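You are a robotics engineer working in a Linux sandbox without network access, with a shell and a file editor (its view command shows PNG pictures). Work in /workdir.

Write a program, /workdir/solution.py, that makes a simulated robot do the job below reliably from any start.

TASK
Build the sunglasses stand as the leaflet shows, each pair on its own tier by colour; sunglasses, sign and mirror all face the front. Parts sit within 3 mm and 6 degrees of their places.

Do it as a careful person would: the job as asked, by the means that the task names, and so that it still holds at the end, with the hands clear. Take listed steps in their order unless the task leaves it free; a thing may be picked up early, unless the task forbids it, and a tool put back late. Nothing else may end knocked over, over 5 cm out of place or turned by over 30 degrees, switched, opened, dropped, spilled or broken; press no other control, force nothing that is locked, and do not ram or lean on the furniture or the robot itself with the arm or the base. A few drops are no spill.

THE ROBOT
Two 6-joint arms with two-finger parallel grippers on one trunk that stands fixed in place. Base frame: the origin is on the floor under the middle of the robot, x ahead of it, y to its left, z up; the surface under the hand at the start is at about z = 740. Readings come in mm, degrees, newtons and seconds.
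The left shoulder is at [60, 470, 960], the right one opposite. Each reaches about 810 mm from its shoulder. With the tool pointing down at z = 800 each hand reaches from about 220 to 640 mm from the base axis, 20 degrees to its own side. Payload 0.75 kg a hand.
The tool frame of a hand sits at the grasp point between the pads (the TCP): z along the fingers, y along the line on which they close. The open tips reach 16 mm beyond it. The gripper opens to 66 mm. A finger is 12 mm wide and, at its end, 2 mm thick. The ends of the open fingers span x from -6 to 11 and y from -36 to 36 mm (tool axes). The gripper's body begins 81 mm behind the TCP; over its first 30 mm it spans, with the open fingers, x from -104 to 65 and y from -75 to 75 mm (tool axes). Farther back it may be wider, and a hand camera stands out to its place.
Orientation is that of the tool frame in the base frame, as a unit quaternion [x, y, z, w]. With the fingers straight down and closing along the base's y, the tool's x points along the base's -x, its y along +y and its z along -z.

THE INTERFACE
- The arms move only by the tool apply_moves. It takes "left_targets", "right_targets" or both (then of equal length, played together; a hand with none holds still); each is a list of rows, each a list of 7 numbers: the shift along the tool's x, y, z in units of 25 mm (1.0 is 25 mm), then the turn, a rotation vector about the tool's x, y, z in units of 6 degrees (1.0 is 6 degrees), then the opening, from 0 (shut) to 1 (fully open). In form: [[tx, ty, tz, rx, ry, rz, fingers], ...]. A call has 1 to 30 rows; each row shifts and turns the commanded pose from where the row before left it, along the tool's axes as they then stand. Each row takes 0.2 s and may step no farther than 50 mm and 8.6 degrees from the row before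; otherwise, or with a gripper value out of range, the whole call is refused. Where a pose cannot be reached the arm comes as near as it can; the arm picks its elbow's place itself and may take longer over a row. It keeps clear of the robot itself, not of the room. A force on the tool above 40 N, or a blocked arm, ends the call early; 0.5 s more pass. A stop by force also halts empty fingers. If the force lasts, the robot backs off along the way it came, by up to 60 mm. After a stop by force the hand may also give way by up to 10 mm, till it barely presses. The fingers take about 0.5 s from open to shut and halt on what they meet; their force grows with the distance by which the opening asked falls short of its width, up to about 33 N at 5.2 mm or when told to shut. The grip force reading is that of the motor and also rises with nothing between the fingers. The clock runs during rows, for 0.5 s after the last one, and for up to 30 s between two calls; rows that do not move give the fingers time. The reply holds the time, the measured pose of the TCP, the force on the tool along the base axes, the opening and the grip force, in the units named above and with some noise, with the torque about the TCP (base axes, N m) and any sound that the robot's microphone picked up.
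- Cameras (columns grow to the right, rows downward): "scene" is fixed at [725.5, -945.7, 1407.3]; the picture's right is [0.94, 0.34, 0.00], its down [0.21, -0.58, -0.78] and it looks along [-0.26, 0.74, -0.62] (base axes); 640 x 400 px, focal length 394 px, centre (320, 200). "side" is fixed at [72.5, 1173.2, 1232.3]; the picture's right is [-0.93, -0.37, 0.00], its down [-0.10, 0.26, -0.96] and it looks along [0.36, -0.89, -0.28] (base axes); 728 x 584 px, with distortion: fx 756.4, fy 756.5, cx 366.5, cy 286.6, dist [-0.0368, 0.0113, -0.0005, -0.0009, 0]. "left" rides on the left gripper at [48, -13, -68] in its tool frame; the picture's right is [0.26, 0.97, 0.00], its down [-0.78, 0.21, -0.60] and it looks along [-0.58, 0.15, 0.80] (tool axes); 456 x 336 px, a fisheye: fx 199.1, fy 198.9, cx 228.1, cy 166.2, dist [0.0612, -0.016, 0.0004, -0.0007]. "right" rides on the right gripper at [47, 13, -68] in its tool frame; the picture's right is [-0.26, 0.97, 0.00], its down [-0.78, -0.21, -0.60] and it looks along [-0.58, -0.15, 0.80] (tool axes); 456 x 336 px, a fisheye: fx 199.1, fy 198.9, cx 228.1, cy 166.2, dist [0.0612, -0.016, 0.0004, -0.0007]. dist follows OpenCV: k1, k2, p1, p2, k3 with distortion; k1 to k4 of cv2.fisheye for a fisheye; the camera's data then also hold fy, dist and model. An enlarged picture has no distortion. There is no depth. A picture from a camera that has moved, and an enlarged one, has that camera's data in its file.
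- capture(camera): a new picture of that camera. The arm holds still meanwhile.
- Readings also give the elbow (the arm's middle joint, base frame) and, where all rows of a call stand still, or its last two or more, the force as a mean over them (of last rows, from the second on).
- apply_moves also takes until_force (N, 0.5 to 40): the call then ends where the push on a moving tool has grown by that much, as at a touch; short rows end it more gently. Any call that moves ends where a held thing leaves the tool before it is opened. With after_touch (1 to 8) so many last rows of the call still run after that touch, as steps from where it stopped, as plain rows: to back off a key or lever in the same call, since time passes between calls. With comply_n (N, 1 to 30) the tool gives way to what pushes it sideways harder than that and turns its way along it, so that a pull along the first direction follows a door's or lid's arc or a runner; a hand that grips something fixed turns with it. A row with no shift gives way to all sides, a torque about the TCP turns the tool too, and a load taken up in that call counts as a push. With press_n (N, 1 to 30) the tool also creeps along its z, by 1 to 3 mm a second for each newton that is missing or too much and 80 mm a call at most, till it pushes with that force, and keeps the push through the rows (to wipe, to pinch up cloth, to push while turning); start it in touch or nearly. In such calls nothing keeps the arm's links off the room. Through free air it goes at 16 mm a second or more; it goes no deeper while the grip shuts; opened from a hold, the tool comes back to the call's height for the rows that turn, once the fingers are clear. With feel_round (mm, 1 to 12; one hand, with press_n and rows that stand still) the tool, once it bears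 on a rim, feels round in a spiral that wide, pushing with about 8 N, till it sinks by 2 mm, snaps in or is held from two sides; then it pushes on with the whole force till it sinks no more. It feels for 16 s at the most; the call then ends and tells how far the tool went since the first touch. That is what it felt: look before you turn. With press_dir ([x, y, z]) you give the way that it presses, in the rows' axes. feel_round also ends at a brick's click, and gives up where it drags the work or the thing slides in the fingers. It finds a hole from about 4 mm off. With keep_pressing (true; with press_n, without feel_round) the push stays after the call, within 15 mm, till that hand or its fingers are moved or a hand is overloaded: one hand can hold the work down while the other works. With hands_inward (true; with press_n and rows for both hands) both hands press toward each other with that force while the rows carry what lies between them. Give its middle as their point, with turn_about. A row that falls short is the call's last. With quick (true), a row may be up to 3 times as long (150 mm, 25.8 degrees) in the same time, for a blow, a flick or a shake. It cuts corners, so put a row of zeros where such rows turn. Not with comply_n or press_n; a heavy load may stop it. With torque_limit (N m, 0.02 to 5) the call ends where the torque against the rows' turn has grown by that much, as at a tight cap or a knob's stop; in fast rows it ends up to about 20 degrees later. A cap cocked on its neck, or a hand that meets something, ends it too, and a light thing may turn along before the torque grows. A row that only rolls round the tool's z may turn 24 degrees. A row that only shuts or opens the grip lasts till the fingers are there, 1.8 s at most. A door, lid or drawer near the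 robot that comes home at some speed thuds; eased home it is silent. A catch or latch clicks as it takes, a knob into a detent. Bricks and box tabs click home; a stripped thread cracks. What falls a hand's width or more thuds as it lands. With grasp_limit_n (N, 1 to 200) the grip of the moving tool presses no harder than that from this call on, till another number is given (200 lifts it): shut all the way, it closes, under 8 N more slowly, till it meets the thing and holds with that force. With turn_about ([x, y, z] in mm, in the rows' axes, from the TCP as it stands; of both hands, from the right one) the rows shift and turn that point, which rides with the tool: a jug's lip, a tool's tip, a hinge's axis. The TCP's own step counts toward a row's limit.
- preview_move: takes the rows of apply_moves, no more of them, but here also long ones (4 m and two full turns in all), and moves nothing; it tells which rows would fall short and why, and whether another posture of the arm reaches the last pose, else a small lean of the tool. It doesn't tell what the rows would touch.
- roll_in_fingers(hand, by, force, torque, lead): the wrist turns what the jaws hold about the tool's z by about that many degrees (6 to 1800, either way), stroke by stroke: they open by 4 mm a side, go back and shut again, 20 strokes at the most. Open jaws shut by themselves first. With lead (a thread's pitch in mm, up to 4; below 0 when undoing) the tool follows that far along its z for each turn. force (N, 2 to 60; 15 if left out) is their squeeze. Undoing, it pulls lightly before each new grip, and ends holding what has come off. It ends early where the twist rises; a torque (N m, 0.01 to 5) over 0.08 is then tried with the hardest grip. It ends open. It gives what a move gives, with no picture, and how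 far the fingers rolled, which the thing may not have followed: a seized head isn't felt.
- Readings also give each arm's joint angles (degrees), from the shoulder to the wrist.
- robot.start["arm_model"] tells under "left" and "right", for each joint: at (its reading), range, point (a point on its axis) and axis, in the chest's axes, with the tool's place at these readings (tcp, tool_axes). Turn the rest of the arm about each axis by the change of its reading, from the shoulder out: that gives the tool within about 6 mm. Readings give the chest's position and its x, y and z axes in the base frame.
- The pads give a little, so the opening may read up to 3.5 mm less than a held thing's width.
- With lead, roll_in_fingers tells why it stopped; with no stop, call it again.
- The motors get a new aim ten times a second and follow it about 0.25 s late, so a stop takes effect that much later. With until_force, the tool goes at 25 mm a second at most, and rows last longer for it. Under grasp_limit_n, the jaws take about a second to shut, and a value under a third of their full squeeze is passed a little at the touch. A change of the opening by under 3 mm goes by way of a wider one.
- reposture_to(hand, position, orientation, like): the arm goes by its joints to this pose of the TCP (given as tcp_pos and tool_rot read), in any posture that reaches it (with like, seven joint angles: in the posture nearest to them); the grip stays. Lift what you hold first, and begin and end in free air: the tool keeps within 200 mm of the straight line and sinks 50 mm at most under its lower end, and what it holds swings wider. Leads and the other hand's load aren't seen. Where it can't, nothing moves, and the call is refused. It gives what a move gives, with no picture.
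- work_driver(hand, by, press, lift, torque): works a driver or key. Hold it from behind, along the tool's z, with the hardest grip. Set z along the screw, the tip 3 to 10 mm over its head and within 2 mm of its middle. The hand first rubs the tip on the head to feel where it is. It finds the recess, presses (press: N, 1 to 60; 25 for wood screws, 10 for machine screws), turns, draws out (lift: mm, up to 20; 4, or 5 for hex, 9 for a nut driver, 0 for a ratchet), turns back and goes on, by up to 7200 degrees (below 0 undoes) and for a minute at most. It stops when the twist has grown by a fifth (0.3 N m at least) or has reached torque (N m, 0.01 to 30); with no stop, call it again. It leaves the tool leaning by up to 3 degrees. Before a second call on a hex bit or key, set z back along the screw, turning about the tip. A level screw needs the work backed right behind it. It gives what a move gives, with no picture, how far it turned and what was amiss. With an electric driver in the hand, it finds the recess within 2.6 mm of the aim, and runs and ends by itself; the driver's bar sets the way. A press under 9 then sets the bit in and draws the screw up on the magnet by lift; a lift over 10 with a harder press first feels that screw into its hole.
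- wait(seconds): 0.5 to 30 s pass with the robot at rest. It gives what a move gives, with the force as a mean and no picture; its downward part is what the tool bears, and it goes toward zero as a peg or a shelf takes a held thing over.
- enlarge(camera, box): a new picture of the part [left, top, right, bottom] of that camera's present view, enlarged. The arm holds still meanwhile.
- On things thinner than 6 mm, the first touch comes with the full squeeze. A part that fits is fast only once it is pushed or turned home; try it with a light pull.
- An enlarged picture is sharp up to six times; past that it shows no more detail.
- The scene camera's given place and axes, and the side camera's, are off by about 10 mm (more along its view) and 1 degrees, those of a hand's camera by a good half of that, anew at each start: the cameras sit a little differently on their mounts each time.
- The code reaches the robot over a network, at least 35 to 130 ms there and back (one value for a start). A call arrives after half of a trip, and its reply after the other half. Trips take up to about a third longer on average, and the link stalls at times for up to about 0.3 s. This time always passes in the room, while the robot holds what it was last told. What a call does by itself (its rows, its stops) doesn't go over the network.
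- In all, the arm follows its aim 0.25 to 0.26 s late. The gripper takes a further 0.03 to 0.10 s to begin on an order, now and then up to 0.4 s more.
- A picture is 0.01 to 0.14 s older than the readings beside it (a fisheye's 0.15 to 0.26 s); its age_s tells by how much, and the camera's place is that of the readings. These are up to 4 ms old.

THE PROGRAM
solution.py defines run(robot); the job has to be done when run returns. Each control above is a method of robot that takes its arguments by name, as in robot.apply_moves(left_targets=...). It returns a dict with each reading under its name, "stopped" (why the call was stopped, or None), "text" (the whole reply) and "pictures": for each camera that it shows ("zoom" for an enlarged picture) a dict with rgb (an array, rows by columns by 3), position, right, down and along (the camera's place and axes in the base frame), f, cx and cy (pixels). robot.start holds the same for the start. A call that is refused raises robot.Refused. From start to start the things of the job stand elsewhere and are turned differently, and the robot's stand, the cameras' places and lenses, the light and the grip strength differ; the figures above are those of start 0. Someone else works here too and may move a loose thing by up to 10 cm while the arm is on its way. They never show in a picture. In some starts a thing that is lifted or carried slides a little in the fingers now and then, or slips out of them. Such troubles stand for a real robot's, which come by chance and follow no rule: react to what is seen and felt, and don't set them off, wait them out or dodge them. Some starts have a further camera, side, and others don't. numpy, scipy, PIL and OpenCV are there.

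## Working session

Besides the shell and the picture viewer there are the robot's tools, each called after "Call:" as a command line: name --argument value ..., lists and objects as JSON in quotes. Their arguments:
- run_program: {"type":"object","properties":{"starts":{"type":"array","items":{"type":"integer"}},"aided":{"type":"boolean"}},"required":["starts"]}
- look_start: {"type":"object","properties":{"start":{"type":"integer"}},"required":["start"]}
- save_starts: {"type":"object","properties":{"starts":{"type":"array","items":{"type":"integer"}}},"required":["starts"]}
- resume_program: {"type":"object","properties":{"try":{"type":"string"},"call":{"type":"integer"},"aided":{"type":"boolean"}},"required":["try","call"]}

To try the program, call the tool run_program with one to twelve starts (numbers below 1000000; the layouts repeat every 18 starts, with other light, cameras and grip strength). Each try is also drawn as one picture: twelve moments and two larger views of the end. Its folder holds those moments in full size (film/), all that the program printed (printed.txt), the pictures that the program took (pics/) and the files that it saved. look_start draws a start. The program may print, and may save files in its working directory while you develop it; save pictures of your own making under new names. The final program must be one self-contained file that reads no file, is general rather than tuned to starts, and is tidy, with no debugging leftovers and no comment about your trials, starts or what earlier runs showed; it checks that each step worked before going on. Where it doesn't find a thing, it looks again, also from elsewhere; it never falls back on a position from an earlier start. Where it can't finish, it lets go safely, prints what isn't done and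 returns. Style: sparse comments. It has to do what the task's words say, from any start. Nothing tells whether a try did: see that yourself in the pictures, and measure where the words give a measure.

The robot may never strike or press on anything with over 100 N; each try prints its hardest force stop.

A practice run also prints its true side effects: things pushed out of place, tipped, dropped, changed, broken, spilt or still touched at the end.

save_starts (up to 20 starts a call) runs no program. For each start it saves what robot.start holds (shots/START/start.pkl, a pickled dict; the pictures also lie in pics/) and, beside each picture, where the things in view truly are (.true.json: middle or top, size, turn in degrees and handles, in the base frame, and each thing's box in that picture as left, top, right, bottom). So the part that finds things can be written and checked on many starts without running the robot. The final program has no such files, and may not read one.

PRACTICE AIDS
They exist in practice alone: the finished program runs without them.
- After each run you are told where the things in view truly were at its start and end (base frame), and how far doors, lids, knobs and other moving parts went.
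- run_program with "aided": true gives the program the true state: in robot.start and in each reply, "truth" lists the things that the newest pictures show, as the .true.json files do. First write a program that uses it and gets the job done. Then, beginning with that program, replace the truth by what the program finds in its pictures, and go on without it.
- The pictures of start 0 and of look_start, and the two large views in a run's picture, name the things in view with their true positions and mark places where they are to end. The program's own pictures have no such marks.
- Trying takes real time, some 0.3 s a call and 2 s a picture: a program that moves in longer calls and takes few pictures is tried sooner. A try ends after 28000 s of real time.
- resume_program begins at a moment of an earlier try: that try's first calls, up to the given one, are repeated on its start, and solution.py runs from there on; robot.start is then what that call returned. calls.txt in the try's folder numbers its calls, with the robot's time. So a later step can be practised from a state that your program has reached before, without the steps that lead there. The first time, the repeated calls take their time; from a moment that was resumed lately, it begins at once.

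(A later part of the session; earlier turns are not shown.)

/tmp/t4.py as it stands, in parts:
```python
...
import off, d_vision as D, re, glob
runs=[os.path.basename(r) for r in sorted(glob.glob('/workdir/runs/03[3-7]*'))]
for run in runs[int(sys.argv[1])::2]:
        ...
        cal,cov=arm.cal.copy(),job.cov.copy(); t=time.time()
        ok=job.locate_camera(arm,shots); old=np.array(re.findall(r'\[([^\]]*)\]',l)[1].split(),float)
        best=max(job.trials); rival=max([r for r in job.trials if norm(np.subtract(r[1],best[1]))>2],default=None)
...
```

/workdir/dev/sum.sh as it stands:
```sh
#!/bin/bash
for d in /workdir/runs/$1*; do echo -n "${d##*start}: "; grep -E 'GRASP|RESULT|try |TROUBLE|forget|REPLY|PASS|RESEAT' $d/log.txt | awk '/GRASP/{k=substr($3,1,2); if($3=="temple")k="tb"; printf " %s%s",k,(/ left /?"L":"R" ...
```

```bash
cd /workdir/dev; sed -i "s/glob.glob('\/workdir\/runs\/03\[3-7\]\*')/glob.glob('\/workdir\/runs\/03[0-2]*')/; s/locate_camera(arm,shots)/locate_camera(arm,shots,0.3)/" /tmp/t4.py; sed -i "s/    olds=/    if not os.path.exists('\/workdir\/runs\/%s\/state.pkl'%run): continue\n    olds=/" /tmp/t4.py;  export PYTHONPATH=.:$PYTHONPATH; (python /tmp/t4.py 0 > /tmp/a0.txt 2>&1 &  python /tmp/t4.py 1 > /tmp/a1.txt 2>&1; wait); cat /tmp/a0.txt /tmp/a1.txt | sort | awk '$5<0.62 || $0 ~ /False/ || /^160/'; cat /tmp/a0.txt /tmp/a1.txt | wc -l
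```

```text
152 l True 27 0.53 [2.54 0.79 3.69] d 0.6 (0.37, [1.3, 1.4, -0.1]) 1s
153 l True 27 0.60 [0.59 1.42 1.41] d 1.4 None 1s
155 l True 27 0.54 [ 0.51 -0.37 -3.79] d 1.6 (0.37, [2.0, -2.0, 5.7]) 1s
157 l True 27 0.52 [-2.59 -3.41  9.29] d 0.7 None 1s
160 l True 27 0.70 [-2.52  5.65 -6.18] d 2.8 (0.1, [-0.1, -11.4, 18.3]) 1s
160 r True 1 0.79 [-0.59  3.74 -2.08] d 1.0 None 0s
167 l True 27 0.59 [ 1.07 -0.53 -2.81] d 0.4 None 1s
168 l True 27 0.58 [-4.68 -1.34  6.1 ] d 1.8 (0.45, [-2.9, -2.2, 9.4]) 1s
170 l True 27 0.54 [  0.91   4.31 -12.05] d 1.7 (0.17, [-1.4, -2.0, 13.4]) 1s
172 l True 27 0.54 [-2.12  7.03 -3.15] d 2.3 (0.27, [0.0, -6.4, -14.4]) 1s
174 l True 27 0.58 [ 2.52  3.12 -2.21] d 0.4 (0.34, [0.4, 5.0, -16.7]) 1s
174 r True 27 0.58 [ -0.29   1.25 -11.31] d 0.7 (0.35, [-2.2, -0.5, -0.3]) 1s
179 l True 27 0.60 [-1.84 -3.49 -8.17] d 2.0 (0.43, [0.4, -4.6, -0.7]) 1s
36
```

Call:
run_program --starts '[214,221,226,227,228,229,230,231,232,233,234,235]'

```text
start 214: the program ran to its end; ended at 1272 s after 811 calls; force stops 0; side effects: none; picture: runs/038_start214/film.png
truly, at the start (base frame, mm): stand plinth middle [522.0, -60.0, 777.0], turned 6.0 degrees; tier beam middle [403.0, -201.0, 752.0], turned -79.0 degrees; grooved bar middle [536.0, -265.0, 747.0], turned -92.0 degrees; temple bar middle [503.0, -469.0, 748.0], turned -96.0 degrees; show sunglasses middle [350.0, 336.0, 762.0], turned -89.0 degrees; stand post middle [471.0, 125.0, 786.0], turned 88.0 degrees; tier beam middle [416.0, -272.0, 752.0], turned -90.0 degrees; grooved bar middle [659.0, -118.0, 747.0], turned 45.0 degrees; temple bar middle [591.0, -487.0, 748.0], turned 78.0 degrees; show sunglasses middle [344.0, 86.0, 761.0], turned -66.0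 degrees; stand post middle [592.0, -247.0, 786.0], turned -75.0 degrees; tier beam middle [416.0, -348.0, 752.0], turned -90.0 degrees; grooved bar middle [696.0, -281.0, 747.0], turned 134.0 degrees; temple bar middle [750.0, -461.0, 748.0], turned -135.0 degrees; show sunglasses middle [535.0, 155.0, 763.0], turned -106.0 degrees; stand post middle [389.0, -57.0, 786.0], turned -131.0 degrees
truly, at the end (base frame, mm): stand plinth middle [361.0, 18.0, 777.0], turned 6.0 degrees; tier beam middle [359.0, 45.0, 944.0], turned -173.0 degrees; grooved bar middle [365.0, -20.0, 795.0], turned -174.0 degrees; temple bar middle [352.0, 109.0, 796.0], turned -175.0 degrees; show sunglasses middle [365.0, -20.0, 820.0], turned 7.0 degrees; stand post middle [359.0, 44.0, 846.0], turned 6.0 degrees; tier beam middle [358.0, 45.0, 788.0], turned 6.0 degrees; grooved bar middle [366.0, -20.0, 873.0], turned 5.0 degrees; temple bar middle [352.0, 109.0, 874.0], turned -173.0 degrees; show sunglasses middle [367.0, -19.0, 897.0], turned 6.0 degrees; stand post middle [359.0, 45.0, 1002.0], turned 6.0 degrees; tier beam middle [359.0, 45.0, 866.0], turned -174.0 degrees; grooved bar middle [367.0, -19.0, 951.0], turned -174.0 degrees; temple bar middle [351.0, 109.0, 952.0], turned 8.0 degrees; show sunglasses middle [367.0, -19.0, 977.0], turned 6.0 degrees; stand post middle [359.0, 45.0, 924.0], turned 6.0 degrees

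start 221: the program ran to its end; ended at 967 s after 633 calls; force stops 0; side effects: none; picture: runs/038_start221/film.png
truly, at the start (base frame, mm): stand plinth middle [452.0, -144.0, 777.0], turned -87.0 degrees; tier beam middle [361.0, -264.0, 752.0], turned -91.0 degrees; grooved bar middle [406.0, -506.0, 747.0], turned 164.0 degrees; temple bar middle [498.0, -359.0, 748.0], turned 81.0 degrees; show sunglasses middle [301.0, 279.0, 762.0], turned -112.0 degrees; stand post middle [399.0, 79.0, 786.0], turned 148.0 degrees; tier beam middle [362.0, -313.0, 752.0], turned -90.0 degrees; grooved bar middle [630.0, -65.0, 747.0], turned -27.0 degrees; temple bar middle [700.0, -233.0, 748.0], turned 110.0 degrees; show sunglasses middle [314.0, 106.0, 761.0], turned -93.0 degrees; stand post middle [349.0, -20.0, 786.0], turned 127.0 degrees; tier beam middle [361.0, -391.0, 752.0], turned -98.0 degrees; grooved bar middle [573.0, -402.0, 747.0], turned 106.0 degrees; temple bar middle [756.0, -525.0, 748.0], turned -71.0 degrees; show sunglasses middle [548.0, 73.0, 763.0], turned -110.0 degrees; stand post middle [292.0, -211.0, 786.0], turned 94.0 degrees
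truly, at the end (base frame, mm): stand plinth middle [350.0, -71.0, 777.0], turned -88.0 degrees; tier beam middle [376.0, -71.0, 866.0], turned 91.0 degrees; grooved bar middle [312.0, -71.0, 951.0], turned -89.0 degrees; temple bar middle [441.0, -68.0, 796.0], turned -88.0 degrees; show sunglasses middle [311.0, -71.0, 820.0], turned -88.0 degrees; stand post middle [399.0, 79.0, 786.0], turned 148.0 degrees; tier beam middle [377.0, -70.0, 944.0], turned -89.0 degrees; grooved bar middle [311.0, -72.0, 795.0], turned -88.0 degrees; temple bar middle [441.0, -68.0, 952.0], turned 91.0 degrees; show sunglasses middle [312.0, -74.0, 897.0], turned -89.0 degrees; stand post middle [376.0, -70.0, 924.0], turned -89.0 degrees; tier beam middle [376.0, -70.0, 788.0], turned -88.0 degrees; grooved bar middle [312.0, -72.0, 873.0], turned -89.0 degrees; temple bar middle [441.0, -69.0, 874.0], turned 90.0 degrees; show sunglasses middle [548.0, 73.0, 763.0], turned -110.0 degrees; stand post middle [376.0, -70.0, 846.0], turned -89.0 degrees
Setback: the pink sunglasses is out of reach
Setback: the pink sunglasses is out of reach
Setback: the pink sunglasses is out of reach
Setback: the pink sunglasses is out of reach
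Setback: the pink sunglasses is out of reach
Setback: the pink sunglasses is out of reach
Setback: the pink sunglasses is out of reach
Setback: the pink sunglasses is out of reach
Setback: the pink sunglasses is out of reach
Setback: the pink sunglasses is out of reach
Setback: the pink sunglasses is out of reach
Setback: the pink sunglasses is out of reach
Setback: the pink sunglasses is out of reach
Not done: the pink sunglasses is out of reach. Still to fit: pink sunglasses, post, cap, mirror.

start 226: the program ran to its end; ended at 1189 s after 684 calls; force stops 0; side effects: none; picture: runs/038_start226/film.png
truly, at the start (base frame, mm): stand plinth middle [446.0, -86.0, 777.0], turned 87.0 degrees; tier beam middle [322.0, -506.0, 752.0], turned 133.0 degrees; grooved bar middle [617.0, 12.0, 747.0], turned -88.0 degrees; temple bar middle [449.0, -490.0, 748.0], turned -79.0 degrees; show sunglasses middle [459.0, 312.0, 762.0], turned -119.0 degrees; stand post middle [519.0, 113.0, 786.0], turned 148.0 degrees; tier beam middle [354.0, -302.0, 752.0], turned -93.0 degrees; grooved bar middle [378.0, -217.0, 747.0], turned -151.0 degrees; temple bar middle [522.0, -430.0, 748.0], turned -99.0 degrees; show sunglasses middle [307.0, 133.0, 761.0], turned -98.0 degrees; stand post middle [609.0, -156.0, 786.0], turned 87.0 degrees; tier beam middle [344.0, -360.0, 752.0], turned -82.0 degrees; grooved bar middle [535.0, -242.0, 747.0], turned 57.0 degrees; temple bar middle [733.0, -438.0, 748.0], turned 72.0 degrees; show sunglasses middle [446.0, 115.0, 763.0], turned -98.0 degrees; stand post middle [300.0, -138.0, 786.0], turned -74.0 degrees
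truly, at the end (base frame, mm): stand plinth middle [351.0, 84.0, 777.0], turned 89.0 degrees; tier beam middle [325.0, 84.0, 866.0], turned 88.0 degrees; grooved bar middle [390.0, 84.0, 951.0], turned -91.0 degrees; temple bar middle [261.0, 86.0, 796.0], turned -91.0 degrees; show sunglasses middle [390.0, 83.0, 820.0], turned 88.0 degrees; stand post middle [325.0, 85.0, 846.0], turned 89.0 degrees; tier beam middle [325.0, 85.0, 944.0], turned 89.0 degrees; grooved bar middle [390.0, 83.0, 795.0], turned 88.0 degrees; temple bar middle [259.0, 87.0, 874.0], turned -91.0 degrees; show sunglasses middle [390.0, 82.0, 897.0], turned 89.0 degrees; stand post middle [325.0, 85.0, 1002.0], turned 89.0 degrees; tier beam middle [325.0, 85.0, 788.0], turned 88.0 degrees; grooved bar middle [389.0, 82.0, 873.0], turned 88.0 degrees; temple bar middle [260.0, 86.0, 952.0], turned 89.0 degrees; show sunglasses middle [389.0, 84.0, 977.0], turned 89.0 degrees; stand post middle [325.0, 85.0, 924.0], turned -91.0 degrees
Setback: the right arm was stopped
Setback: the right arm was stopped
Setback: the plinth is not where it was
Setback: the mirror does not show in the hand

start 227: the program ran to its end; ended at 1012 s after 633 calls; force stops 0; side effects: none; picture: runs/038_start227/film.png
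truly, at the start (base frame, mm): stand plinth middle [499.0, 5.0, 777.0], turned -5.0 degrees; tier beam middle [347.0, -132.0, 752.0], turned 95.0 degrees; grooved bar middle [507.0, -197.0, 747.0], turned -83.0 degrees; temple bar middle [666.0, -130.0, 748.0], turned 54.0 degrees; show sunglasses middle [358.0, 385.0, 762.0], turned -103.0 degrees; stand post middle [352.0, 82.0, 786.0], turned 33.0 degrees; tier beam middle [371.0, -212.0, 752.0], turned -90.0 degrees; grooved bar middle [740.0, -292.0, 747.0], turned -159.0 degrees; temple bar middle [533.0, -406.0, 748.0], turned -98.0 degrees; show sunglasses middle [344.0, 205.0, 761.0], turned -109.0 degrees; stand post middle [382.0, 14.0, 786.0], turned -33.0 degrees; tier beam middle [357.0, -265.0, 752.0], turned -92.0 degrees; grooved bar middle [329.0, -371.0, 747.0], turned 29.0 degrees; temple bar middle [750.0, -377.0, 748.0], turned -3.0 degrees; show sunglasses middle [499.0, 196.0, 763.0], turned -90.0 degrees; stand post middle [284.0, 45.0, 786.0], turned -11.0 degrees
truly, at the end (base frame, mm): stand plinth middle [350.0, -17.0, 777.0], turned -5.0 degrees; tier beam middle [352.0, 9.0, 788.0], turned 176.0 degrees; grooved bar middle [347.0, -55.0, 795.0], turned 176.0 degrees; temple bar middle [357.0, 75.0, 952.0], turned 177.0 degrees; show sunglasses middle [347.0, -54.0, 820.0], turned -4.0 degrees; stand post middle [352.0, 9.0, 846.0], turned -4.0 degrees; tier beam middle [353.0, 9.0, 866.0], turned 176.0 degrees; grooved bar middle [347.0, -55.0, 951.0], turned 175.0 degrees; temple bar middle [357.0, 74.0, 796.0], turned 176.0 degrees; show sunglasses middle [348.0, -55.0, 897.0], turned -4.0 degrees; stand post middle [352.0, 9.0, 924.0], turned -5.0 degrees; tier beam middle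 [352.0, 10.0, 944.0], turned 176.0 degrees; grooved bar middle [348.0, -56.0, 873.0], turned -5.0 degrees; temple bar middle [357.0, 74.0, 874.0], turned -4.0 degrees; show sunglasses middle [346.0, -55.0, 977.0], turned -5.0 degrees; stand post middle [352.0, 10.0, 1002.0], turned 175.0 degrees
Setback: the plinth is not where it was

start 228: the program ran to its end; ended at 1225 s after 841 calls; force stops 0; side effects: none; picture: runs/038_start228/film.png
truly, at the start (base frame, mm): stand plinth middle [438.0, 26.0, 777.0], turned 86.0 degrees; tier beam middle [400.0, -105.0, 752.0], turned -109.0 degrees; grooved bar middle [557.0, -194.0, 747.0], turned 118.0 degrees; temple bar middle [485.0, -370.0, 748.0], turned -90.0 degrees; show sunglasses middle [299.0, 370.0, 762.0], turned -118.0 degrees; stand post middle [393.0, 344.0, 786.0], turned 103.0 degrees; tier beam middle [364.0, -203.0, 752.0], turned -80.0 degrees; grooved bar middle [689.0, -271.0, 747.0], turned -149.0 degrees; temple bar middle [549.0, -370.0, 748.0], turned -88.0 degrees; show sunglasses middle [303.0, 149.0, 761.0], turned -83.0 degrees; stand post middle [578.0, -76.0, 786.0], turned -132.0 degrees; tier beam middle [343.0, -377.0, 752.0], turned 168.0 degrees; grooved bar middle [600.0, 65.0, 747.0], turned 46.0 degrees; temple bar middle [657.0, -406.0, 748.0], turned -45.0 degrees; show sunglasses middle [449.0, 186.0, 763.0], turned -90.0 degrees; stand post middle [281.0, -66.0, 786.0], turned 25.0 degrees
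truly, at the end (base frame, mm): stand plinth middle [354.0, 58.0, 777.0], turned 88.0 degrees; tier beam middle [328.0, 59.0, 788.0], turned -92.0 degrees; grooved bar middle [393.0, 57.0, 795.0], turned 88.0 degrees; temple bar middle [263.0, 60.0, 874.0], turned -92.0 degrees; show sunglasses middle [392.0, 56.0, 820.0], turned 88.0 degrees; stand post middle [328.0, 59.0, 846.0], turned -92.0 degrees; tier beam middle [328.0, 59.0, 944.0], turned 89.0 degrees; grooved bar middle [393.0, 56.0, 873.0], turned -91.0 degrees; temple bar middle [263.0, 61.0, 796.0], turned -90.0 degrees; show sunglasses middle [390.0, 56.0, 897.0], turned 90.0 degrees; stand post middle [328.0, 59.0, 1002.0], turned -92.0 degrees; tier beam middle [328.0, 58.0, 866.0], turned -92.0 degrees; grooved bar middle [393.0, 58.0, 951.0], turned 88.0 degrees; temple bar middle [263.0, 61.0, 952.0], turned 89.0 degrees; show sunglasses middle [393.0, 58.0, 977.0], turned 89.0 degrees; stand post middle [328.0, 59.0, 924.0], turned -92.0 degrees
Setback: the grooved bar does not show in the hand
Setback: the grooved bar does not go in
Setback: the grooved bar does not go in

start 229: the program ran to its end; ended at 1170 s after 747 calls; force stops 0; side effects: none; picture: runs/038_start229/film.png
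truly, at the start (base frame, mm): stand plinth middle [494.0, -28.0, 777.0], turned -2.0 degrees; tier beam middle [362.0, -163.0, 752.0], turned -86.0 degrees; grooved bar middle [688.0, -167.0, 747.0], turned -4.0 degrees; temple bar middle [468.0, -372.0, 748.0], turned -81.0 degrees; show sunglasses middle [359.0, 379.0, 762.0], turned -94.0 degrees; stand post middle [348.0, 187.0, 786.0], turned -98.0 degrees; tier beam middle [358.0, -234.0, 752.0], turned -86.0 degrees; grooved bar middle [412.0, -381.0, 747.0], turned -86.0 degrees; temple bar middle [543.0, -406.0, 748.0], turned -89.0 degrees; show sunglasses middle [281.0, 193.0, 761.0], turned -102.0 degrees; stand post middle [637.0, -60.0, 786.0], turned 47.0 degrees; tier beam middle [324.0, -364.0, 752.0], turned 151.0 degrees; grooved bar middle [518.0, -211.0, 747.0], turned -97.0 degrees; temple bar middle [709.0, -346.0, 748.0], turned 177.0 degrees; show sunglasses middle [460.0, 150.0, 763.0], turned -81.0 degrees; stand post middle [337.0, 1.0, 786.0], turned 174.0 degrees
truly, at the end (base frame, mm): stand plinth middle [340.0, -31.0, 777.0], turned -3.0 degrees; tier beam middle [342.0, -4.0, 944.0], turned -2.0 degrees; grooved bar middle [340.0, -69.0, 951.0], turned -2.0 degrees; temple bar middle [344.0, 60.0, 796.0], turned 177.0 degrees; show sunglasses middle [339.0, -68.0, 820.0], turned -3.0 degrees; stand post middle [342.0, -4.0, 846.0], turned -2.0 degrees; tier beam middle [342.0, -4.0, 866.0], turned -2.0 degrees; grooved bar middle [339.0, -69.0, 795.0], turned 177.0 degrees; temple bar middle [345.0, 61.0, 874.0], turned 177.0 degrees; show sunglasses middle [340.0, -67.0, 897.0], turned -3.0 degrees; stand post middle [637.0, -60.0, 786.0], turned 47.0 degrees; tier beam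 middle [342.0, -4.0, 788.0], turned -2.0 degrees; grooved bar middle [339.0, -69.0, 873.0], turned 177.0 degrees; temple bar middle [345.0, 62.0, 952.0], turned 178.0 degrees; show sunglasses middle [410.0, 251.0, 763.0], turned -29.0 degrees; stand post middle [342.0, -4.0, 924.0], turned -2.0 degrees
Setback: the pink sunglasses does not show in the hand
Not done: not found: pink sunglasses. Still to fit: pink sunglasses, post, cap, mirror.

start 230: the program ran to its end; ended at 970 s after 607 calls; force stops 0; side effects: none; picture: runs/038_start230/film.png
truly, at the start (base frame, mm): stand plinth middle [432.0, -35.0, 777.0], turned -100.0 degrees; tier beam middle [346.0, -163.0, 752.0], turned -89.0 degrees; grooved bar middle [608.0, -142.0, 747.0], turned 155.0 degrees; temple bar middle [490.0, -351.0, 748.0], turned -96.0 degrees; show sunglasses middle [323.0, 400.0, 762.0], turned -104.0 degrees; stand post middle [289.0, 28.0, 786.0], turned 11.0 degrees; tier beam middle [388.0, -223.0, 752.0], turned -88.0 degrees; grooved bar middle [660.0, -223.0, 747.0], turned 178.0 degrees; temple bar middle [544.0, -389.0, 748.0], turned -93.0 degrees; show sunglasses middle [291.0, 219.0, 761.0], turned -115.0 degrees; stand post middle [397.0, 157.0, 786.0], turned -44.0 degrees; tier beam middle [321.0, -335.0, 752.0], turned -25.0 degrees; grooved bar middle [722.0, -434.0, 747.0], turned -105.0 degrees; temple bar middle [613.0, -386.0, 748.0], turned -99.0 degrees; show sunglasses middle [499.0, 191.0, 763.0], turned -114.0 degrees; stand post middle [602.0, -53.0, 786.0], turned -6.0 degrees
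truly, at the end (base frame, mm): stand plinth middle [432.0, -35.0, 777.0], turned -100.0 degrees; tier beam middle [457.0, -39.0, 944.0], turned -101.0 degrees; grooved bar middle [394.0, -29.0, 795.0], turned -100.0 degrees; temple bar middle [520.0, -51.0, 952.0], turned 80.0 degrees; show sunglasses middle [396.0, -30.0, 820.0], turned -100.0 degrees; stand post middle [457.0, -39.0, 1002.0], turned 79.0 degrees; tier beam middle [457.0, -39.0, 866.0], turned 79.0 degrees; grooved bar middle [394.0, -27.0, 873.0], turned -100.0 degrees; temple bar middle [522.0, -51.0, 796.0], turned -100.0 degrees; show sunglasses middle [394.0, -27.0, 897.0], turned -100.0 degrees; stand post middle [457.0, -39.0, 924.0], turned 79.0 degrees; tier beam middle [458.0, -40.0, 788.0], turned 80.0 degrees; grooved bar middle [393.0, -27.0, 951.0], turned -100.0 degrees; temple bar middle [521.0, -51.0, 874.0], turned -100.0 degrees; show sunglasses middle [393.0, -27.0, 977.0], turned -100.0 degrees; stand post middle [457.0, -39.0, 846.0], turned 80.0 degrees
Setback: the temple bar has gone

start 231: the program ran to its end; ended at 1305 s after 804 calls; force stops 0; side effects: none; picture: runs/038_start231/film.png
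truly, at the start (base frame, mm): stand plinth middle [611.0, -65.0, 777.0], turned -93.0 degrees; tier beam middle [372.0, -266.0, 752.0], turned -93.0 degrees; grooved bar middle [425.0, -529.0, 747.0], turned 103.0 degrees; temple bar middle [607.0, -469.0, 748.0], turned -81.0 degrees; show sunglasses middle [302.0, 249.0, 762.0], turned -66.0 degrees; stand post middle [423.0, 63.0, 786.0], turned 99.0 degrees; tier beam middle [359.0, -171.0, 752.0], turned 65.0 degrees; grooved bar middle [707.0, -465.0, 747.0], turned -126.0 degrees; temple bar middle [677.0, -318.0, 748.0], turned 1.0 degrees; show sunglasses middle [332.0, 66.0, 761.0], turned -75.0 degrees; stand post middle [478.0, -54.0, 786.0], turned -124.0 degrees; tier beam middle [398.0, -317.0, 752.0], turned -90.0 degrees; grooved bar middle [690.0, -220.0, 747.0], turned 32.0 degrees; temple bar middle [522.0, -339.0, 748.0], turned -88.0 degrees; show sunglasses middle [488.0, 62.0, 763.0], turned -84.0 degrees; stand post middle [543.0, 94.0, 786.0], turned -166.0 degrees
truly, at the end (base frame, mm): stand plinth middle [348.0, 21.0, 777.0], turned -81.0 degrees; tier beam middle [373.0, 25.0, 866.0], turned 99.0 degrees; grooved bar middle [310.0, 14.0, 795.0], turned 99.0 degrees; temple bar middle [437.0, 33.0, 952.0], turned 99.0 degrees; show sunglasses middle [310.0, 14.0, 820.0], turned -81.0 degrees; stand post middle [373.0, 25.0, 846.0], turned -81.0 degrees; tier beam middle [374.0, 25.0, 788.0], turned -81.0 degrees; grooved bar middle [309.0, 14.0, 951.0], turned -81.0 degrees; temple bar middle [438.0, 34.0, 874.0], turned 99.0 degrees; show sunglasses middle [309.0, 16.0, 897.0], turned -81.0 degrees; stand post middle [373.0, 25.0, 1002.0], turned 99.0 degrees; tier beam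 middle [373.0, 24.0, 944.0], turned 98.0 degrees; grooved bar middle [309.0, 15.0, 873.0], turned 99.0 degrees; temple bar middle [438.0, 35.0, 796.0], turned 98.0 degrees; show sunglasses middle [309.0, 15.0, 977.0], turned -81.0 degrees; stand post middle [373.0, 25.0, 924.0], turned -81.0 degrees

start 232: the program ran to its end; ended at 1120 s after 703 calls; force stops 0; side effects: none; picture: runs/038_start232/film.png
truly, at the start (base frame, mm): stand plinth middle [522.0, -60.0, 777.0], turned 6.0 degrees; tier beam middle [403.0, -201.0, 752.0], turned -79.0 degrees; grooved bar middle [536.0, -265.0, 747.0], turned -92.0 degrees; temple bar middle [503.0, -469.0, 748.0], turned -96.0 degrees; show sunglasses middle [350.0, 336.0, 762.0], turned -89.0 degrees; stand post middle [471.0, 125.0, 786.0], turned 88.0 degrees; tier beam middle [416.0, -272.0, 752.0], turned -90.0 degrees; grooved bar middle [659.0, -118.0, 747.0], turned 45.0 degrees; temple bar middle [591.0, -487.0, 748.0], turned 78.0 degrees; show sunglasses middle [344.0, 86.0, 761.0], turned -66.0 degrees; stand post middle [592.0, -247.0, 786.0], turned -75.0 degrees; tier beam middle [416.0, -348.0, 752.0], turned -90.0 degrees; grooved bar middle [696.0, -281.0, 747.0], turned 134.0 degrees; temple bar middle [750.0, -461.0, 748.0], turned -135.0 degrees; show sunglasses middle [535.0, 155.0, 763.0], turned -106.0 degrees; stand post middle [389.0, -57.0, 786.0], turned -131.0 degrees
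truly, at the end (base frame, mm): stand plinth middle [358.0, -4.0, 777.0], turned 5.0 degrees; tier beam middle [355.0, 22.0, 788.0], turned -175.0 degrees; grooved bar middle [361.0, -42.0, 795.0], turned -176.0 degrees; temple bar middle [350.0, 87.0, 796.0], turned -175.0 degrees; show sunglasses middle [361.0, -42.0, 820.0], turned 5.0 degrees; stand post middle [356.0, 22.0, 846.0], turned 6.0 degrees; tier beam middle [356.0, 22.0, 866.0], turned -174.0 degrees; grooved bar middle [362.0, -43.0, 873.0], turned 5.0 degrees; temple bar middle [349.0, 86.0, 874.0], turned 6.0 degrees; show sunglasses middle [363.0, -43.0, 897.0], turned 6.0 degrees; stand post middle [356.0, 21.0, 1002.0], turned -175.0 degrees; tier beam middle [356.0, 22.0, 944.0], turned -174.0 degrees; grooved bar middle [362.0, -43.0, 951.0], turned -175.0 degrees; temple bar middle [349.0, 86.0, 952.0], turned -174.0 degrees; show sunglasses middle [361.0, -43.0, 977.0], turned 5.0 degrees; stand post middle [356.0, 22.0, 924.0], turned -174.0 degrees

start 233: the program ran to its end; ended at 999 s after 615 calls; force stops 0; side effects: none; picture: runs/038_start233/film.png
truly, at the start (base frame, mm): stand plinth middle [435.0, -120.0, 777.0], turned -89.0 degrees; tier beam middle [339.0, -250.0, 752.0], turned 69.0 degrees; grooved bar middle [587.0, -379.0, 747.0], turned -8.0 degrees; temple bar middle [612.0, -534.0, 748.0], turned -76.0 degrees; show sunglasses middle [350.0, 282.0, 762.0], turned -128.0 degrees; stand post middle [463.0, -272.0, 786.0], turned -157.0 degrees; tier beam middle [322.0, -379.0, 752.0], turned 59.0 degrees; grooved bar middle [625.0, -72.0, 747.0], turned 108.0 degrees; temple bar middle [689.0, -247.0, 748.0], turned 106.0 degrees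; show sunglasses middle [304.0, 90.0, 761.0], turned -92.0 degrees; stand post middle [407.0, -14.0, 786.0], turned 93.0 degrees; tier beam middle [412.0, -543.0, 752.0], turned -14.0 degrees; grooved bar middle [585.0, -259.0, 747.0], turned -58.0 degrees; temple bar middle [506.0, -525.0, 748.0], turned 87.0 degrees; show sunglasses middle [500.0, 53.0, 763.0], turned -64.0 degrees; stand post middle [376.0, 57.0, 786.0], turned -95.0 degrees
truly, at the end (base frame, mm): stand plinth middle [344.0, -103.0, 777.0], turned -90.0 degrees; tier beam middle [371.0, -102.0, 944.0], turned -91.0 degrees; grooved bar middle [306.0, -103.0, 873.0], turned 90.0 degrees; temple bar middle [435.0, -104.0, 796.0], turned 89.0 degrees; show sunglasses middle [305.0, -102.0, 820.0], turned -91.0 degrees; stand post middle [371.0, -103.0, 846.0], turned -90.0 degrees; tier beam middle [371.0, -103.0, 866.0], turned 90.0 degrees; grooved bar middle [307.0, -102.0, 951.0], turned 90.0 degrees; temple bar middle [436.0, -103.0, 952.0], turned 90.0 degrees; show sunglasses middle [307.0, -103.0, 897.0], turned -90.0 degrees; stand post middle [371.0, -103.0, 924.0], turned 89.0 degrees; tier beam middle [370.0, -103.0, 788.0], turned -91.0 degrees; grooved bar middle [306.0, -102.0, 795.0], turned 89.0 degrees; temple bar middle [436.0, -103.0, 874.0], turned -90.0 degrees; show sunglasses middle [307.0, -102.0, 977.0], turned -91.0 degrees; stand post middle [371.0, -103.0, 1002.0], turned -91.0 degrees
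Setback: no free way for the right arm
Setback: no free way for the right arm
Setback: no free way for the right arm

start 234: the program ran to its end; ended at 1120 s after 697 calls; force stops 0; side effects: none; picture: runs/038_start234/film.png
truly, at the start (base frame, mm): stand plinth middle [432.0, -114.0, 777.0], turned 70.0 degrees; tier beam middle [685.0, -315.0, 752.0], turned -149.0 degrees; grooved bar middle [727.0, -490.0, 747.0], turned -98.0 degrees; temple bar middle [511.0, -484.0, 748.0], turned -90.0 degrees; show sunglasses middle [337.0, 263.0, 762.0], turned -73.0 degrees; stand post middle [311.0, -253.0, 786.0], turned 85.0 degrees; tier beam middle [334.0, -310.0, 752.0], turned -89.0 degrees; grooved bar middle [480.0, -278.0, 747.0], turned 46.0 degrees; temple bar middle [555.0, -509.0, 748.0], turned 90.0 degrees; show sunglasses middle [348.0, 71.0, 761.0], turned -99.0 degrees; stand post middle [287.0, -41.0, 786.0], turned -117.0 degrees; tier beam middle [299.0, -452.0, 752.0], turned 156.0 degrees; grooved bar middle [678.0, -131.0, 747.0], turned 77.0 degrees; temple bar middle [623.0, -507.0, 748.0], turned -94.0 degrees; show sunglasses middle [490.0, 115.0, 763.0], turned -97.0 degrees; stand post middle [586.0, -17.0, 786.0], turned 136.0 degrees
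truly, at the end (base frame, mm): stand plinth middle [345.0, 13.0, 777.0], turned 69.0 degrees; tier beam middle [321.0, 23.0, 944.0], turned -111.0 degrees; grooved bar middle [381.0, -1.0, 951.0], turned -111.0 degrees; temple bar middle [260.0, 46.0, 952.0], turned -111.0 degrees; show sunglasses middle [380.0, 1.0, 820.0], turned 70.0 degrees; stand post middle [321.0, 23.0, 924.0], turned -111.0 degrees; tier beam middle [321.0, 23.0, 866.0], turned -111.0 degrees; grooved bar middle [381.0, 0.0, 795.0], turned -111.0 degrees; temple bar middle [260.0, 46.0, 874.0], turned -110.0 degrees; show sunglasses middle [381.0, 0.0, 897.0], turned 69.0 degrees; stand post middle [321.0, 22.0, 846.0], turned -111.0 degrees; tier beam middle [321.0, 23.0, 788.0], turned -110.0 degrees; grooved bar middle [381.0, 0.0, 873.0], turned 69.0 degrees; temple bar middle [260.0, 45.0, 796.0], turned -110.0 degrees; show sunglasses middle [380.0, 1.0, 977.0], turned 69.0 degrees; stand post middle [320.0, 23.0, 1002.0], turned 70.0 degrees
Setback: the pink sunglasses has come along on a finger
Setback: the pink sunglasses has come along on a finger
Setback: the pink sunglasses has come along on a finger
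Setback: the pink sunglasses has come along on a finger

start 235: the program ran to its end; ended at 914 s after 595 calls; force stops 0; side effects: none; picture: runs/038_start235/film.png
truly, at the start (base frame, mm): stand plinth middle [457.0, -34.0, 777.0], turned -68.0 degrees; tier beam middle [362.0, -155.0, 752.0], turned -90.0 degrees; grooved bar middle [639.0, -50.0, 747.0], turned 102.0 degrees; temple bar middle [485.0, -416.0, 748.0], turned -87.0 degrees; show sunglasses middle [394.0, 404.0, 762.0], turned -99.0 degrees; stand post middle [347.0, 148.0, 786.0], turned 27.0 degrees; tier beam middle [347.0, -204.0, 752.0], turned -92.0 degrees; grooved bar middle [611.0, -196.0, 747.0], turned -65.0 degrees; temple bar middle [544.0, -392.0, 748.0], turned -83.0 degrees; show sunglasses middle [293.0, 115.0, 761.0], turned -82.0 degrees; stand post middle [292.0, -48.0, 786.0], turned 99.0 degrees; tier beam middle [352.0, -417.0, 752.0], turned 19.0 degrees; grooved bar middle [728.0, -383.0, 747.0], turned -138.0 degrees; temple bar middle [603.0, -357.0, 748.0], turned -85.0 degrees; show sunglasses middle [519.0, 185.0, 763.0], turned -113.0 degrees; stand post middle [414.0, -270.0, 786.0], turned 14.0 degrees
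truly, at the end (base frame, mm): stand plinth middle [350.0, -80.0, 777.0], turned -70.0 degrees; tier beam middle [374.0, -71.0, 866.0], turned -70.0 degrees; grooved bar middle [314.0, -94.0, 951.0], turned -70.0 degrees; temple bar middle [436.0, -49.0, 952.0], turned -70.0 degrees; show sunglasses middle [314.0, -92.0, 820.0], turned -69.0 degrees; stand post middle [375.0, -72.0, 1002.0], turned 110.0 degrees; tier beam middle [374.0, -71.0, 788.0], turned -69.0 degrees; grooved bar middle [314.0, -93.0, 873.0], turned 110.0 degrees; temple bar middle [435.0, -49.0, 874.0], turned -70.0 degrees; show sunglasses middle [313.0, -92.0, 897.0], turned -70.0 degrees; stand post middle [375.0, -71.0, 846.0], turned -70.0 degrees; tier beam middle [375.0, -71.0, 944.0], turned 110.0 degrees; grooved bar middle [313.0, -93.0, 795.0], turned 110.0 degrees; temple bar middle [435.0, -49.0, 796.0], turned 111.0 degrees; show sunglasses middle [315.0, -94.0, 977.0], turned -70.0 degrees; stand post middle [375.0, -72.0, 924.0], turned -70.0 degrees
```

```bash
cd /workdir; dev/sum.sh 038; cat dev/lg.sh; grep -nE "SITE|PARK|GRASP|TROUBLE|BLOCK|IDENT|forget" runs/038_start221/log.txt | cut -c1-170 | head -50
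```

```text
214:  poR teL plR poL plR plR plL siL+r beR-+r tbR+r grR+r yeL-+rr+r poL+r beR+r tbR PASS+r grR--+r teL+r poR+r beR+r tbR PASS-+r grR grR-+r piL+r poR+r caR+r miL PASS PASS+r
221:  poR plR T T T T grR siL+r beR+r tbR+r grR+r yeL+r poR+r beR+r tbR tbR--+r grR+r teL+r poR+r beR+r tbR tbR+r grR-----+r T T T T T T T T T
226:  piL teL plR T T plL F F T plL siL+r beR+r tbR+r grR+r yeL+r poL-+r beR+r tbR+r grR+r teL+r poR+r beR+r tbR tbR+r grL grL+r piL+r poR+r caR+r miL PASS T F miR PASS PASS+r
227:  poL beR poL teL poL plL F F T plL siL+r beR+r tbR+r grR+r yeL+r poL+r beR+r tbR+r grR-+r teL+r poL+r beR+r tbR PASS+r grR+r piL+r poL+r caR+r miL+r
228:  piL teL plL siL+r beR+r tbR+r grR+r yeL+r poL+r beR-+r tbR+r grR+r teL+r poR+r beR+r tbR+r grR T S F grL grL------------ T------------ T grL+r piL+r poR+r caR+r miL+r
229:  poR plR siL PASS+r beR+r tbR+r grR-------+r yeL+r poL+r beR+r tbR+r grR-+r teL+r poR+r beR+r tbR+r grR-+r piL T F F F F F F F F F
230:  poR grR siL+r beR+r tbR+r grR+r yeL+r poR+r beR+r tbR+r grR+r teL+r poL-+r beR-+r tbR F T tbR+r grR grR+r piL+r poR+r caR+r miL+rr
231:  poL teL piL poL plR siL--+r beR---+r tbR+r grR+r yeL+r poL+r beR+r tbR+r grR+r teL+rr+r poL+r beR+r tbR+r grR+r piL+rr+r poL--+r caR--+r miL-------+r
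232:  poR teL plR siL+r beR----+r tbR+r grR+r yeL+r poL+r beR+r tbR-+r grR----+r teL+r poR+r beR+r tbR PASS+r grR grR+r piL+r poR+r caR+r miL PASS+r
233:  siL poR plR siL+r beR+r tbR+r grR+r yeL+r poR+r beR+r tbR+r grR+r teL+r poR+r beR+r tbR tbR+r grR grR+r piL+r poR T poR T poR T poR+r caR+r miL-+r
234:  poR teL plR siL+r beR+r tbR+r grR+r yeL+r poR+r beR+r tbR-----+r grR grR+r teL+r poR+r beR+r tbR+r grR grR-+r piL F T F T F T F T piL+r poL+r caR+r miL+r
235:  poR beR plR siL+r beR+r tbR+r grR+r yeL+r poR+r beR+r tbR-+r grR grR+r teR+r poR+r beR+r tbR+r grR grR+r piL+r poL+r caR+r miL+r
#!/bin/bash
# lg.sh run from_pattern nlines [width]
grep -v -e '  found' -e '  tried' /workdir/runs/$1/log.txt | sed -n "/$2/,\$p" | cut -c1-${4:-150} | head -${3:-60}
76: 171 SITE [360. -80.] -87.13738260655232 477.8582349744158
77: 172 GRASP post right 84 [350.  -20.4 740. ] tilt 0.0 skew 0 at [ 0.  0. 40.]
84: 189 PARK post [ 597.7 -258.6] 13 239.0 -234.0
89: 200 GRASP plinth right 19 [ 454.4 -144.4  740. ] tilt 0.0 skew 0 at [ 0.  8. 30.]
99: 232 SITE [351.5 -72.5] -87.8492850989505 395.89771879647384
100: 233 BLOCKERS grooved bar ['pink sunglasses']
101: 233 TROUBLE the pink sunglasses is out of reach 
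105: 248 IDENTIFY pink sunglasses [ 0.   0.   0.  23.3  0.   0.   0.  21. ] 4 [0.0, 0.0, 0.0, 0.6, 0.0, 0.0, 0.0, 0.6] [  0.   -0.    1.  740.1]
106: 250 BLOCKERS grooved bar ['pink sunglasses']
107: 250 TROUBLE the pink sunglasses is out of reach 
111: 260 IDENTIFY pink sunglasses [ 0.   0.   0.  23.3  0.   0.   0.  21. ] 4 [0.0, 0.0, 0.0, 0.6, 0.0, 0.0, 0.0, 0.6] [  0.   -0.    1.  740.2]
112: 263 BLOCKERS grooved bar ['pink sunglasses']
113: 263 TROUBLE the pink sunglasses is out of reach 
117: 272 IDENTIFY pink sunglasses [ 0.   0.   0.  24.3  0.   0.   0.  21.8] 4 [0.0, 0.0, 0.0, 0.63, 0.0, 0.0, 0.0, 0.62] [ -0.    0.    1.  739.6]
118: 274 BLOCKERS grooved bar ['pink sunglasses']
119: 274 TROUBLE the pink sunglasses is out of reach 
123: 286 IDENTIFY pink sunglasses [ 0.   0.   0.  23.1  0.   0.   0.  20.8] 4 [0.0, 0.0, 0.0, 0.6, 0.0, 0.0, 0.0, 0.6] [  0.  -0.   1. 740.]
124: 287 GRASP grooved bar right 412 [633.5 -64.6 739.8] tilt -45.0 skew 44 at [-30.   0.   9.]
131: 301 PARK grooved bar [ 513.9 -157.3] 22 235.0 -96.0
137: 314 GRASP sign left 18 [505.9 257.1 757.8] tilt -18.0 skew 0 at [ 0.  0. 19.]
163: 352 GRASP beam right 94 [ 364.9 -393.8  740. ] tilt 0.0 skew 0 at [0.  0.  7.5]
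184: 379 GRASP temple bar right 40 [ 502.4 -360.3  740. ] tilt 0.0 skew 0 at [0.  0.  7.5]
207: 407 GRASP grooved bar right 42 [ 514.  -157.9  740. ] tilt 0.0 skew 0 at [0. 0. 9.]
230: 437 GRASP yellow sunglasses left 45 [300.7 280.9 740. ] tilt 9.0 skew 0 at [ 0.   0.  29.5]
259: 475 GRASP post right 84 [ 294.5 -212.3  740.1] tilt 0.0 skew 0 at [ 0.  0. 40.]
280: 506 GRASP beam right 152 [ 363.9 -265.6  740. ] tilt 0.0 skew 0 at [ 0.   0.  19.5]
301: 537 GRASP temple bar right 97 [ 761.6 -524.5  740. ] tilt -45.0 skew 44 at [0.  0.  7.5]
308: 551 PARK temple bar [ 616.2 -525.5] 40 156.0 -472.0
313: 561 GRASP temple bar right 117 [ 618.3 -523.   740. ] tilt 0.0 skew 0 at [0.  0.  7.5]
356: 616 GRASP grooved bar right 122 [ 576.8 -403.   739.9] tilt 0.0 skew 0 at [0. 0. 9.]
379: 654 GRASP teal sunglasses left 46 [315.3 105.5 740.1] tilt 18.0 skew 0 at [ 0.  0. 29.]
405: 704 GRASP post right 29 [ 596.9 -257.9  740. ] tilt 9.0 skew 0 at [ 0.  0. 40.]
426: 743 GRASP beam right 31 [ 364.5 -314.9  740. ] tilt 0.0 skew 0 at [0.  0.  7.5]
447: 776 GRASP temple bar right 953 [ 703.4 -233.3  740. ] tilt 36.0 skew 0 at [79.5  0.  17.6]
454: 789 PARK temple bar [ 621.5 -298.2] 35 164.0 -228.0
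459: 808 GRASP temple bar right 41 [ 620.4 -297.5  740. ] tilt 9.0 skew 0 at [0.  0.  7.5]
483: 849 GRASP grooved bar right 42 [ 409.3 -508.6  740.1] tilt -0.0 skew 0 at [0. 0. 9.]
564: 981 TROUBLE the pink sunglasses is out of reach 
568: 992 IDENTIFY pink sunglasses [ 0.   0.   0.  22.   0.   0.   0.  19.9] 4 [0.0, 0.0, 0.0, 0.59, 0.0, 0.0, 0.0, 0.59] [ -0.   -0.    1.  739.3]
570: 992 TROUBLE the pink sunglasses is out of reach 
574:1000 IDENTIFY pink sunglasses [ 0.   0.   0.  21.9  0.   0.   0.  19.9] 4 [0.0, 0.0, 0.0, 0.58, 0.0, 0.0, 0.0, 0.58] [  0.   -0.    1.  739.3]
576:1001 TROUBLE the pink sunglasses is out of reach 
580:1008 IDENTIFY pink sunglasses [ 0.   0.   0.  22.   0.   0.   0.  19.8] 4 [0.0, 0.0, 0.0, 0.59, 0.0, 0.0, 0.0, 0.59] [ -0.   -0.    1.  739.3]
582:1008 TROUBLE the pink sunglasses is out of reach 
586:1016 IDENTIFY pink sunglasses [ 0.   0.   0.  22.   0.   0.   0.  19.9] 4 [0.0, 0.0, 0.0, 0.59, 0.0, 0.0, 0.0, 0.59] [ -0.   -0.    1.  739.3]
588:1016 TROUBLE the pink sunglasses is out of reach 
592:1023 IDENTIFY pink sunglasses [ 0.   0.   0.  21.9  0.   0.   0.  19.7] 4 [0.0, 0.0, 0.0, 0.58, 0.0, 0.0, 0.0, 0.58] [  0.   -0.    1.  739.4]
594:1023 TROUBLE the pink sunglasses is out of reach 
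598:1030 IDENTIFY pink sunglasses [ 0.   0.   0.  21.9  0.   0.   0.  19.7] 4 [0.0, 0.0, 0.0, 0.59, 0.0, 0.0, 0.0, 0.59] [ -0.   -0.    1.  739.3]
600:1031 TROUBLE the pink sunglasses is out of reach 
```

```bash
cd /workdir; n=$(grep -n "TROUBLE" runs/038_start229/log.txt | head -1 | cut -d: -f1); sed -n "$((n-22)),$((n+50))p" runs/038_start229/log.txt | cut -c1-260
```

```text
 872 L132 r gbar[0.58 0.57 0.95 n374 s0.2] !beam[0.39 0.42 0.90 n21 s0.5] post[0.49 0.44 0.80 n44 s0.5] !gbar[0.00 0.00 0.00 n0 s0.0] teal[0.50 0.38 0.94 n189 s0.2] !beam[0.00 0.00 0.00 n0 s0.0] !post[0.00 0.00 0.00 n0 s0.0]
 873 CHECKPOINT 525 enter
 874   carry   [ 0.2  0.3 -2.1  0.1 -0.3  0. ] [-0.4  0.4  1.4]
 875   carry   [ 0.2  0.3 -0.9  0.  -0.3 -0.1] [-0.2  0.6  2. ]
 877   carry T [-0.7  0.1  0.4  0.1  0.2 -0.1] [-0.2  0.3  1.6]
 880   carry T [-1.   0.6 -0.4  0.2  0.2 -0. ] [0.1 0.8 2.9]
 880   home -0.4
 881   tenon 1.69
 881   try 1 True [ 0.9 -0.5] [ 1.1 -0.1]
 887 L133 r gbar[0.61 0.58 0.90 n419 s0.5] beam[0.50 0.40 0.92 n45 s1.0] !post[0.69 0.43 0.62 n11 s0.5] !gbar[0.00 0.00 0.00 n0 s0.0] teal[0.71 0.52 0.91 n162 s0.5] beam[0.46 0.44 0.88 n39 s0.4] !post[0.24 0.28 0.75 n23 s0.2]
 888   RESULT grooved bar True 0.61 0.58 [ 0.2  1.   0.2 -0.4 -0.2 -0.6]
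 889   tenon 1.53
 890 CHECKPOINT 535 pink sunglasses
 890 GRASP pink sunglasses left 9 [464.1 146.  740. ] tilt -54.0 skew 0 at [ 0.  0. 31.]
 900 L134 l pink[0.57 0.37 0.48 n462 s0.8] post[0.60 0.52 0.97 n147 s0.5] !cap[0.00 0.08 0.04 n37 s0.0]
 903 L135 l pink[0.39 0.34 0.59 n411 s1.1] post[0.73 0.50 0.95 n28 s0.2] !cap[0.00 0.00 0.00 n0 s0.0]
 904   at grip [0.4 0.6 1.5]
 905   at grip [ 0.9 -0.2 -0.4]
 906   width 5.3 6
 908 L136 l !pink[0.33 0.33 0.42 n230 s1.0] !post[0.00 0.00 0.00 n0 s0.0] !cap[0.00 0.00 0.00 n0 s0.0]
 912 INHAND pink sunglasses [0. 0.] [] 5.3
 912 L137 l !pink[0.36 0.39 0.58 n200 s1.4]
 912 TROUBLE the pink sunglasses does not show in the hand 
 925 INHAND pink sunglasses [0. 0.] [] 5.3
 925 L138 l pink[0.40 0.37 0.58 n203 s0.4]
 932   forget pink sunglasses [435.  215.9 809.5]
 936 L139 l holder[0.38 0.34 0.94 n182 s1.8] mirror[0.44 0.41 0.90 n146 s3.5] tbar[0.71 0.50 0.97 n87 s0.9]
 937   found 
 937   tried 
 940 L140 l holder[0.34 0.32 0.79 n101 s1.0] mirror[0.66 0.55 0.89 n128 s0.5] tbar[0.72 0.50 0.95 n77 s1.0] !tbar[0.00 0.00 0.00 n0 s0.0] leaflet[0.81 0.54 0.95 n26 s0.5] post[0.70 0.48 0.99 n200 s0.3] !cap[0.00 0.09 0.14 n39 s0.0]
 941   found pink[419. 249.] 0.59
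 941   tried pink[420. 249.][0.59 0.30 0.70] pink[431. 234.][0.36 0.04 0.75] pink[436. 233.][0.49 0.26 0.75]
 944 L141 l !pink[0.27 0.05 0.07 n500 s3.9]
 947 L142 l pink[0.40 0.21 0.66 n500 s0.0]
 950 L143 l pink[0.42 0.22 0.66 n500 s0.0]
 950 IDENTIFY pink sunglasses [0.  0.  0.  0.  0.  0.  0.  6.9] 4 [0.0, 0.0, 0.0, 0.0, 0.0, 0.0, 0.0, 0.42] [ -0.    0.1   1.  740.6]
 950   forget pink sunglasses [416.2 249.5 740.6]
 953 L144 l holder[0.31 0.27 0.83 n182 s0.9] mirror[0.59 0.43 0.90 n223 s0.9] tbar[0.58 0.38 0.98 n233 s0.9] !tbar[0.54 0.50 0.90 n24 s0.3] beam[0.68 0.62 0.98 n104 s1.0] yellow[0.58 0.51 0.69 n34 s0.7] !beam[0.61 0.50 0.83 n24 s0.9]
 954   found 
 954   tried pink[412. 251.][0.60 0.35 0.40] pink[437. 233.][0.49 0.27 0.75] pink[423. 239.][0.38 0.05 0.75]
 956 L145 l holder[0.30 0.28 0.97 n196 s0.9] mirror[0.50 0.49 0.95 n115 s0.8] leaflet[0.77 0.56 0.63 n27 s0.9]
 957   found pink[409. 243.] 0.47
 957   tried pink[409. 243.][0.47 0.44 0.72] pink[417. 242.][0.32 0.04 0.75] pink[413. 248.][0.41 0.37 0.75] pink[385. 260.][0.31 0.02 0.75] pink[379. 266.][0.26 0.01 0.75]
 960 L146 l pink[0.41 0.26 0.75 n500 s0.1]
 964 L147 l pink[0.41 0.23 0.70 n500 s0.2]
 966 L148 l pink[0.41 0.22 0.67 n500 s0.0]
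 966 IDENTIFY pink sunglasses [0.  0.  0.  0.  0.  3.7 0.  7.4] 4 [0.0, 0.0, 0.0, 0.0, 0.0, 0.41, 0.0, 0.41] [ -0.    0.1   1.  741.7]
 966   forget pink sunglasses [415.9 249.  741.7]
 968 L149 l holder[0.43 0.31 0.88 n171 s0.7] mirror[0.51 0.39 0.88 n110 s0.4] tbar[0.62 0.56 0.95 n76 s0.5]
 968   found pink[419. 241.] 0.59
 968   tried pink[420. 249.][0.58 0.28 0.51] pink[419. 242.][0.59 0.30 0.75]
 972 L150 l pink[0.40 0.26 0.64 n500 s2.0]
 974 L151 l pink[0.40 0.21 0.67 n500 s4.9]
 977 L152 l pink[0.40 0.21 0.67 n500 s0.0]
 977 IDENTIFY pink sunglasses [0.  3.6 0.  0.  0.  6.7 0.  0. ] 4 [0.0, 0.38, 0.0, 0.0, 0.0, 0.4, 0.0, 0.0] [ -0.    0.1   1.  739.9]
 977   forget pink sunglasses [416.7 249.2 739.9]
 980 L153 l tbar[0.56 0.52 0.95 n239 s1.1] beam[0.50 0.35 0.55 n30 s1.2] tbar[0.62 0.56 0.99 n207 s0.7] !plinth[0.42 0.44 0.90 n13 s0.2] post[0.70 0.58 0.98 n237 s0.5] tbar[0.70 0.50 0.95 n32 s0.3] !cap[0.01 0.09 0.04 n54 s0.0]
 981   found 
 981   tried 
 983 L154 l tbar[0.62 0.51 0.96 n209 s0.9] beam[0.59 0.50 0.88 n82 s0.8] !yellow[0.00 0.00 0.00 n0 s0.0] tbar[0.46 0.44 0.97 n229 s0.5] !plinth[0.00 0.00 0.00 n0 s0.0] !post[0.71 0.50 0.75 n25 s0.3] beam[0.41 0.35 0.83 n126 s0.5]
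 983   found pink[417. 251.] 0.61
 983   tried pink[418. 251.][0.61 0.55 0.78] pink[418. 251.][0.40 0.10 0.84]
 988 L155 l !pink[0.29 0.05 0.08 n500 s4.5]
 991 L156 l pink[0.41 0.21 0.65 n500 s0.0]
 993 L157 l pink[0.42 0.22 0.66 n500 s0.1]
 993 IDENTIFY pink sunglasses [0.  0.  0.  0.  0.  0.  0.  6.8] 4 [0.0, 0.0, 0.0, 0.0, 0.0, 0.0, 0.0, 0.42] [ -0.    0.1   1.  740.4]
 993   forget pink sunglasses [416.3 249.5 740.4]
 996 L158 l holder[0.37 0.30 0.91 n161 s0.9] mirror[0.59 0.45 0.90 n224 s0.5] post[0.63 0.55 0.71 n295 s0.5] !cap[0.00 0.03 0.02 n129 s0.0]
 996   found 
 996   tried pink[413. 250.][0.38 0.26 0.70] pink[416. 249.][0.38 0.16 0.68] pink[413. 244.][0.30 0.05 0.81] pink[418. 238.][0.25 0.21 0.57] pink[351. 280.][0.27 0.07 0.75]
 999   wider holder False 0.24 140
 999 L159 l holder[0.44 0.29 0.99 n113 s2.6] mirror[0.57 0.44 0.88 n126 s0.4] tbar[0.51 0.36 0.94 n251 s0.6] tbar[0.47 0.40 0.92 n206 s0.7] beam[0.64 0.58 0.98 n122 s0.8] !yellow[0.42 0.39 0.19 n162 s0.2] post[0.63 0.53 0.93 n57 s0.3]
1000   found 
```

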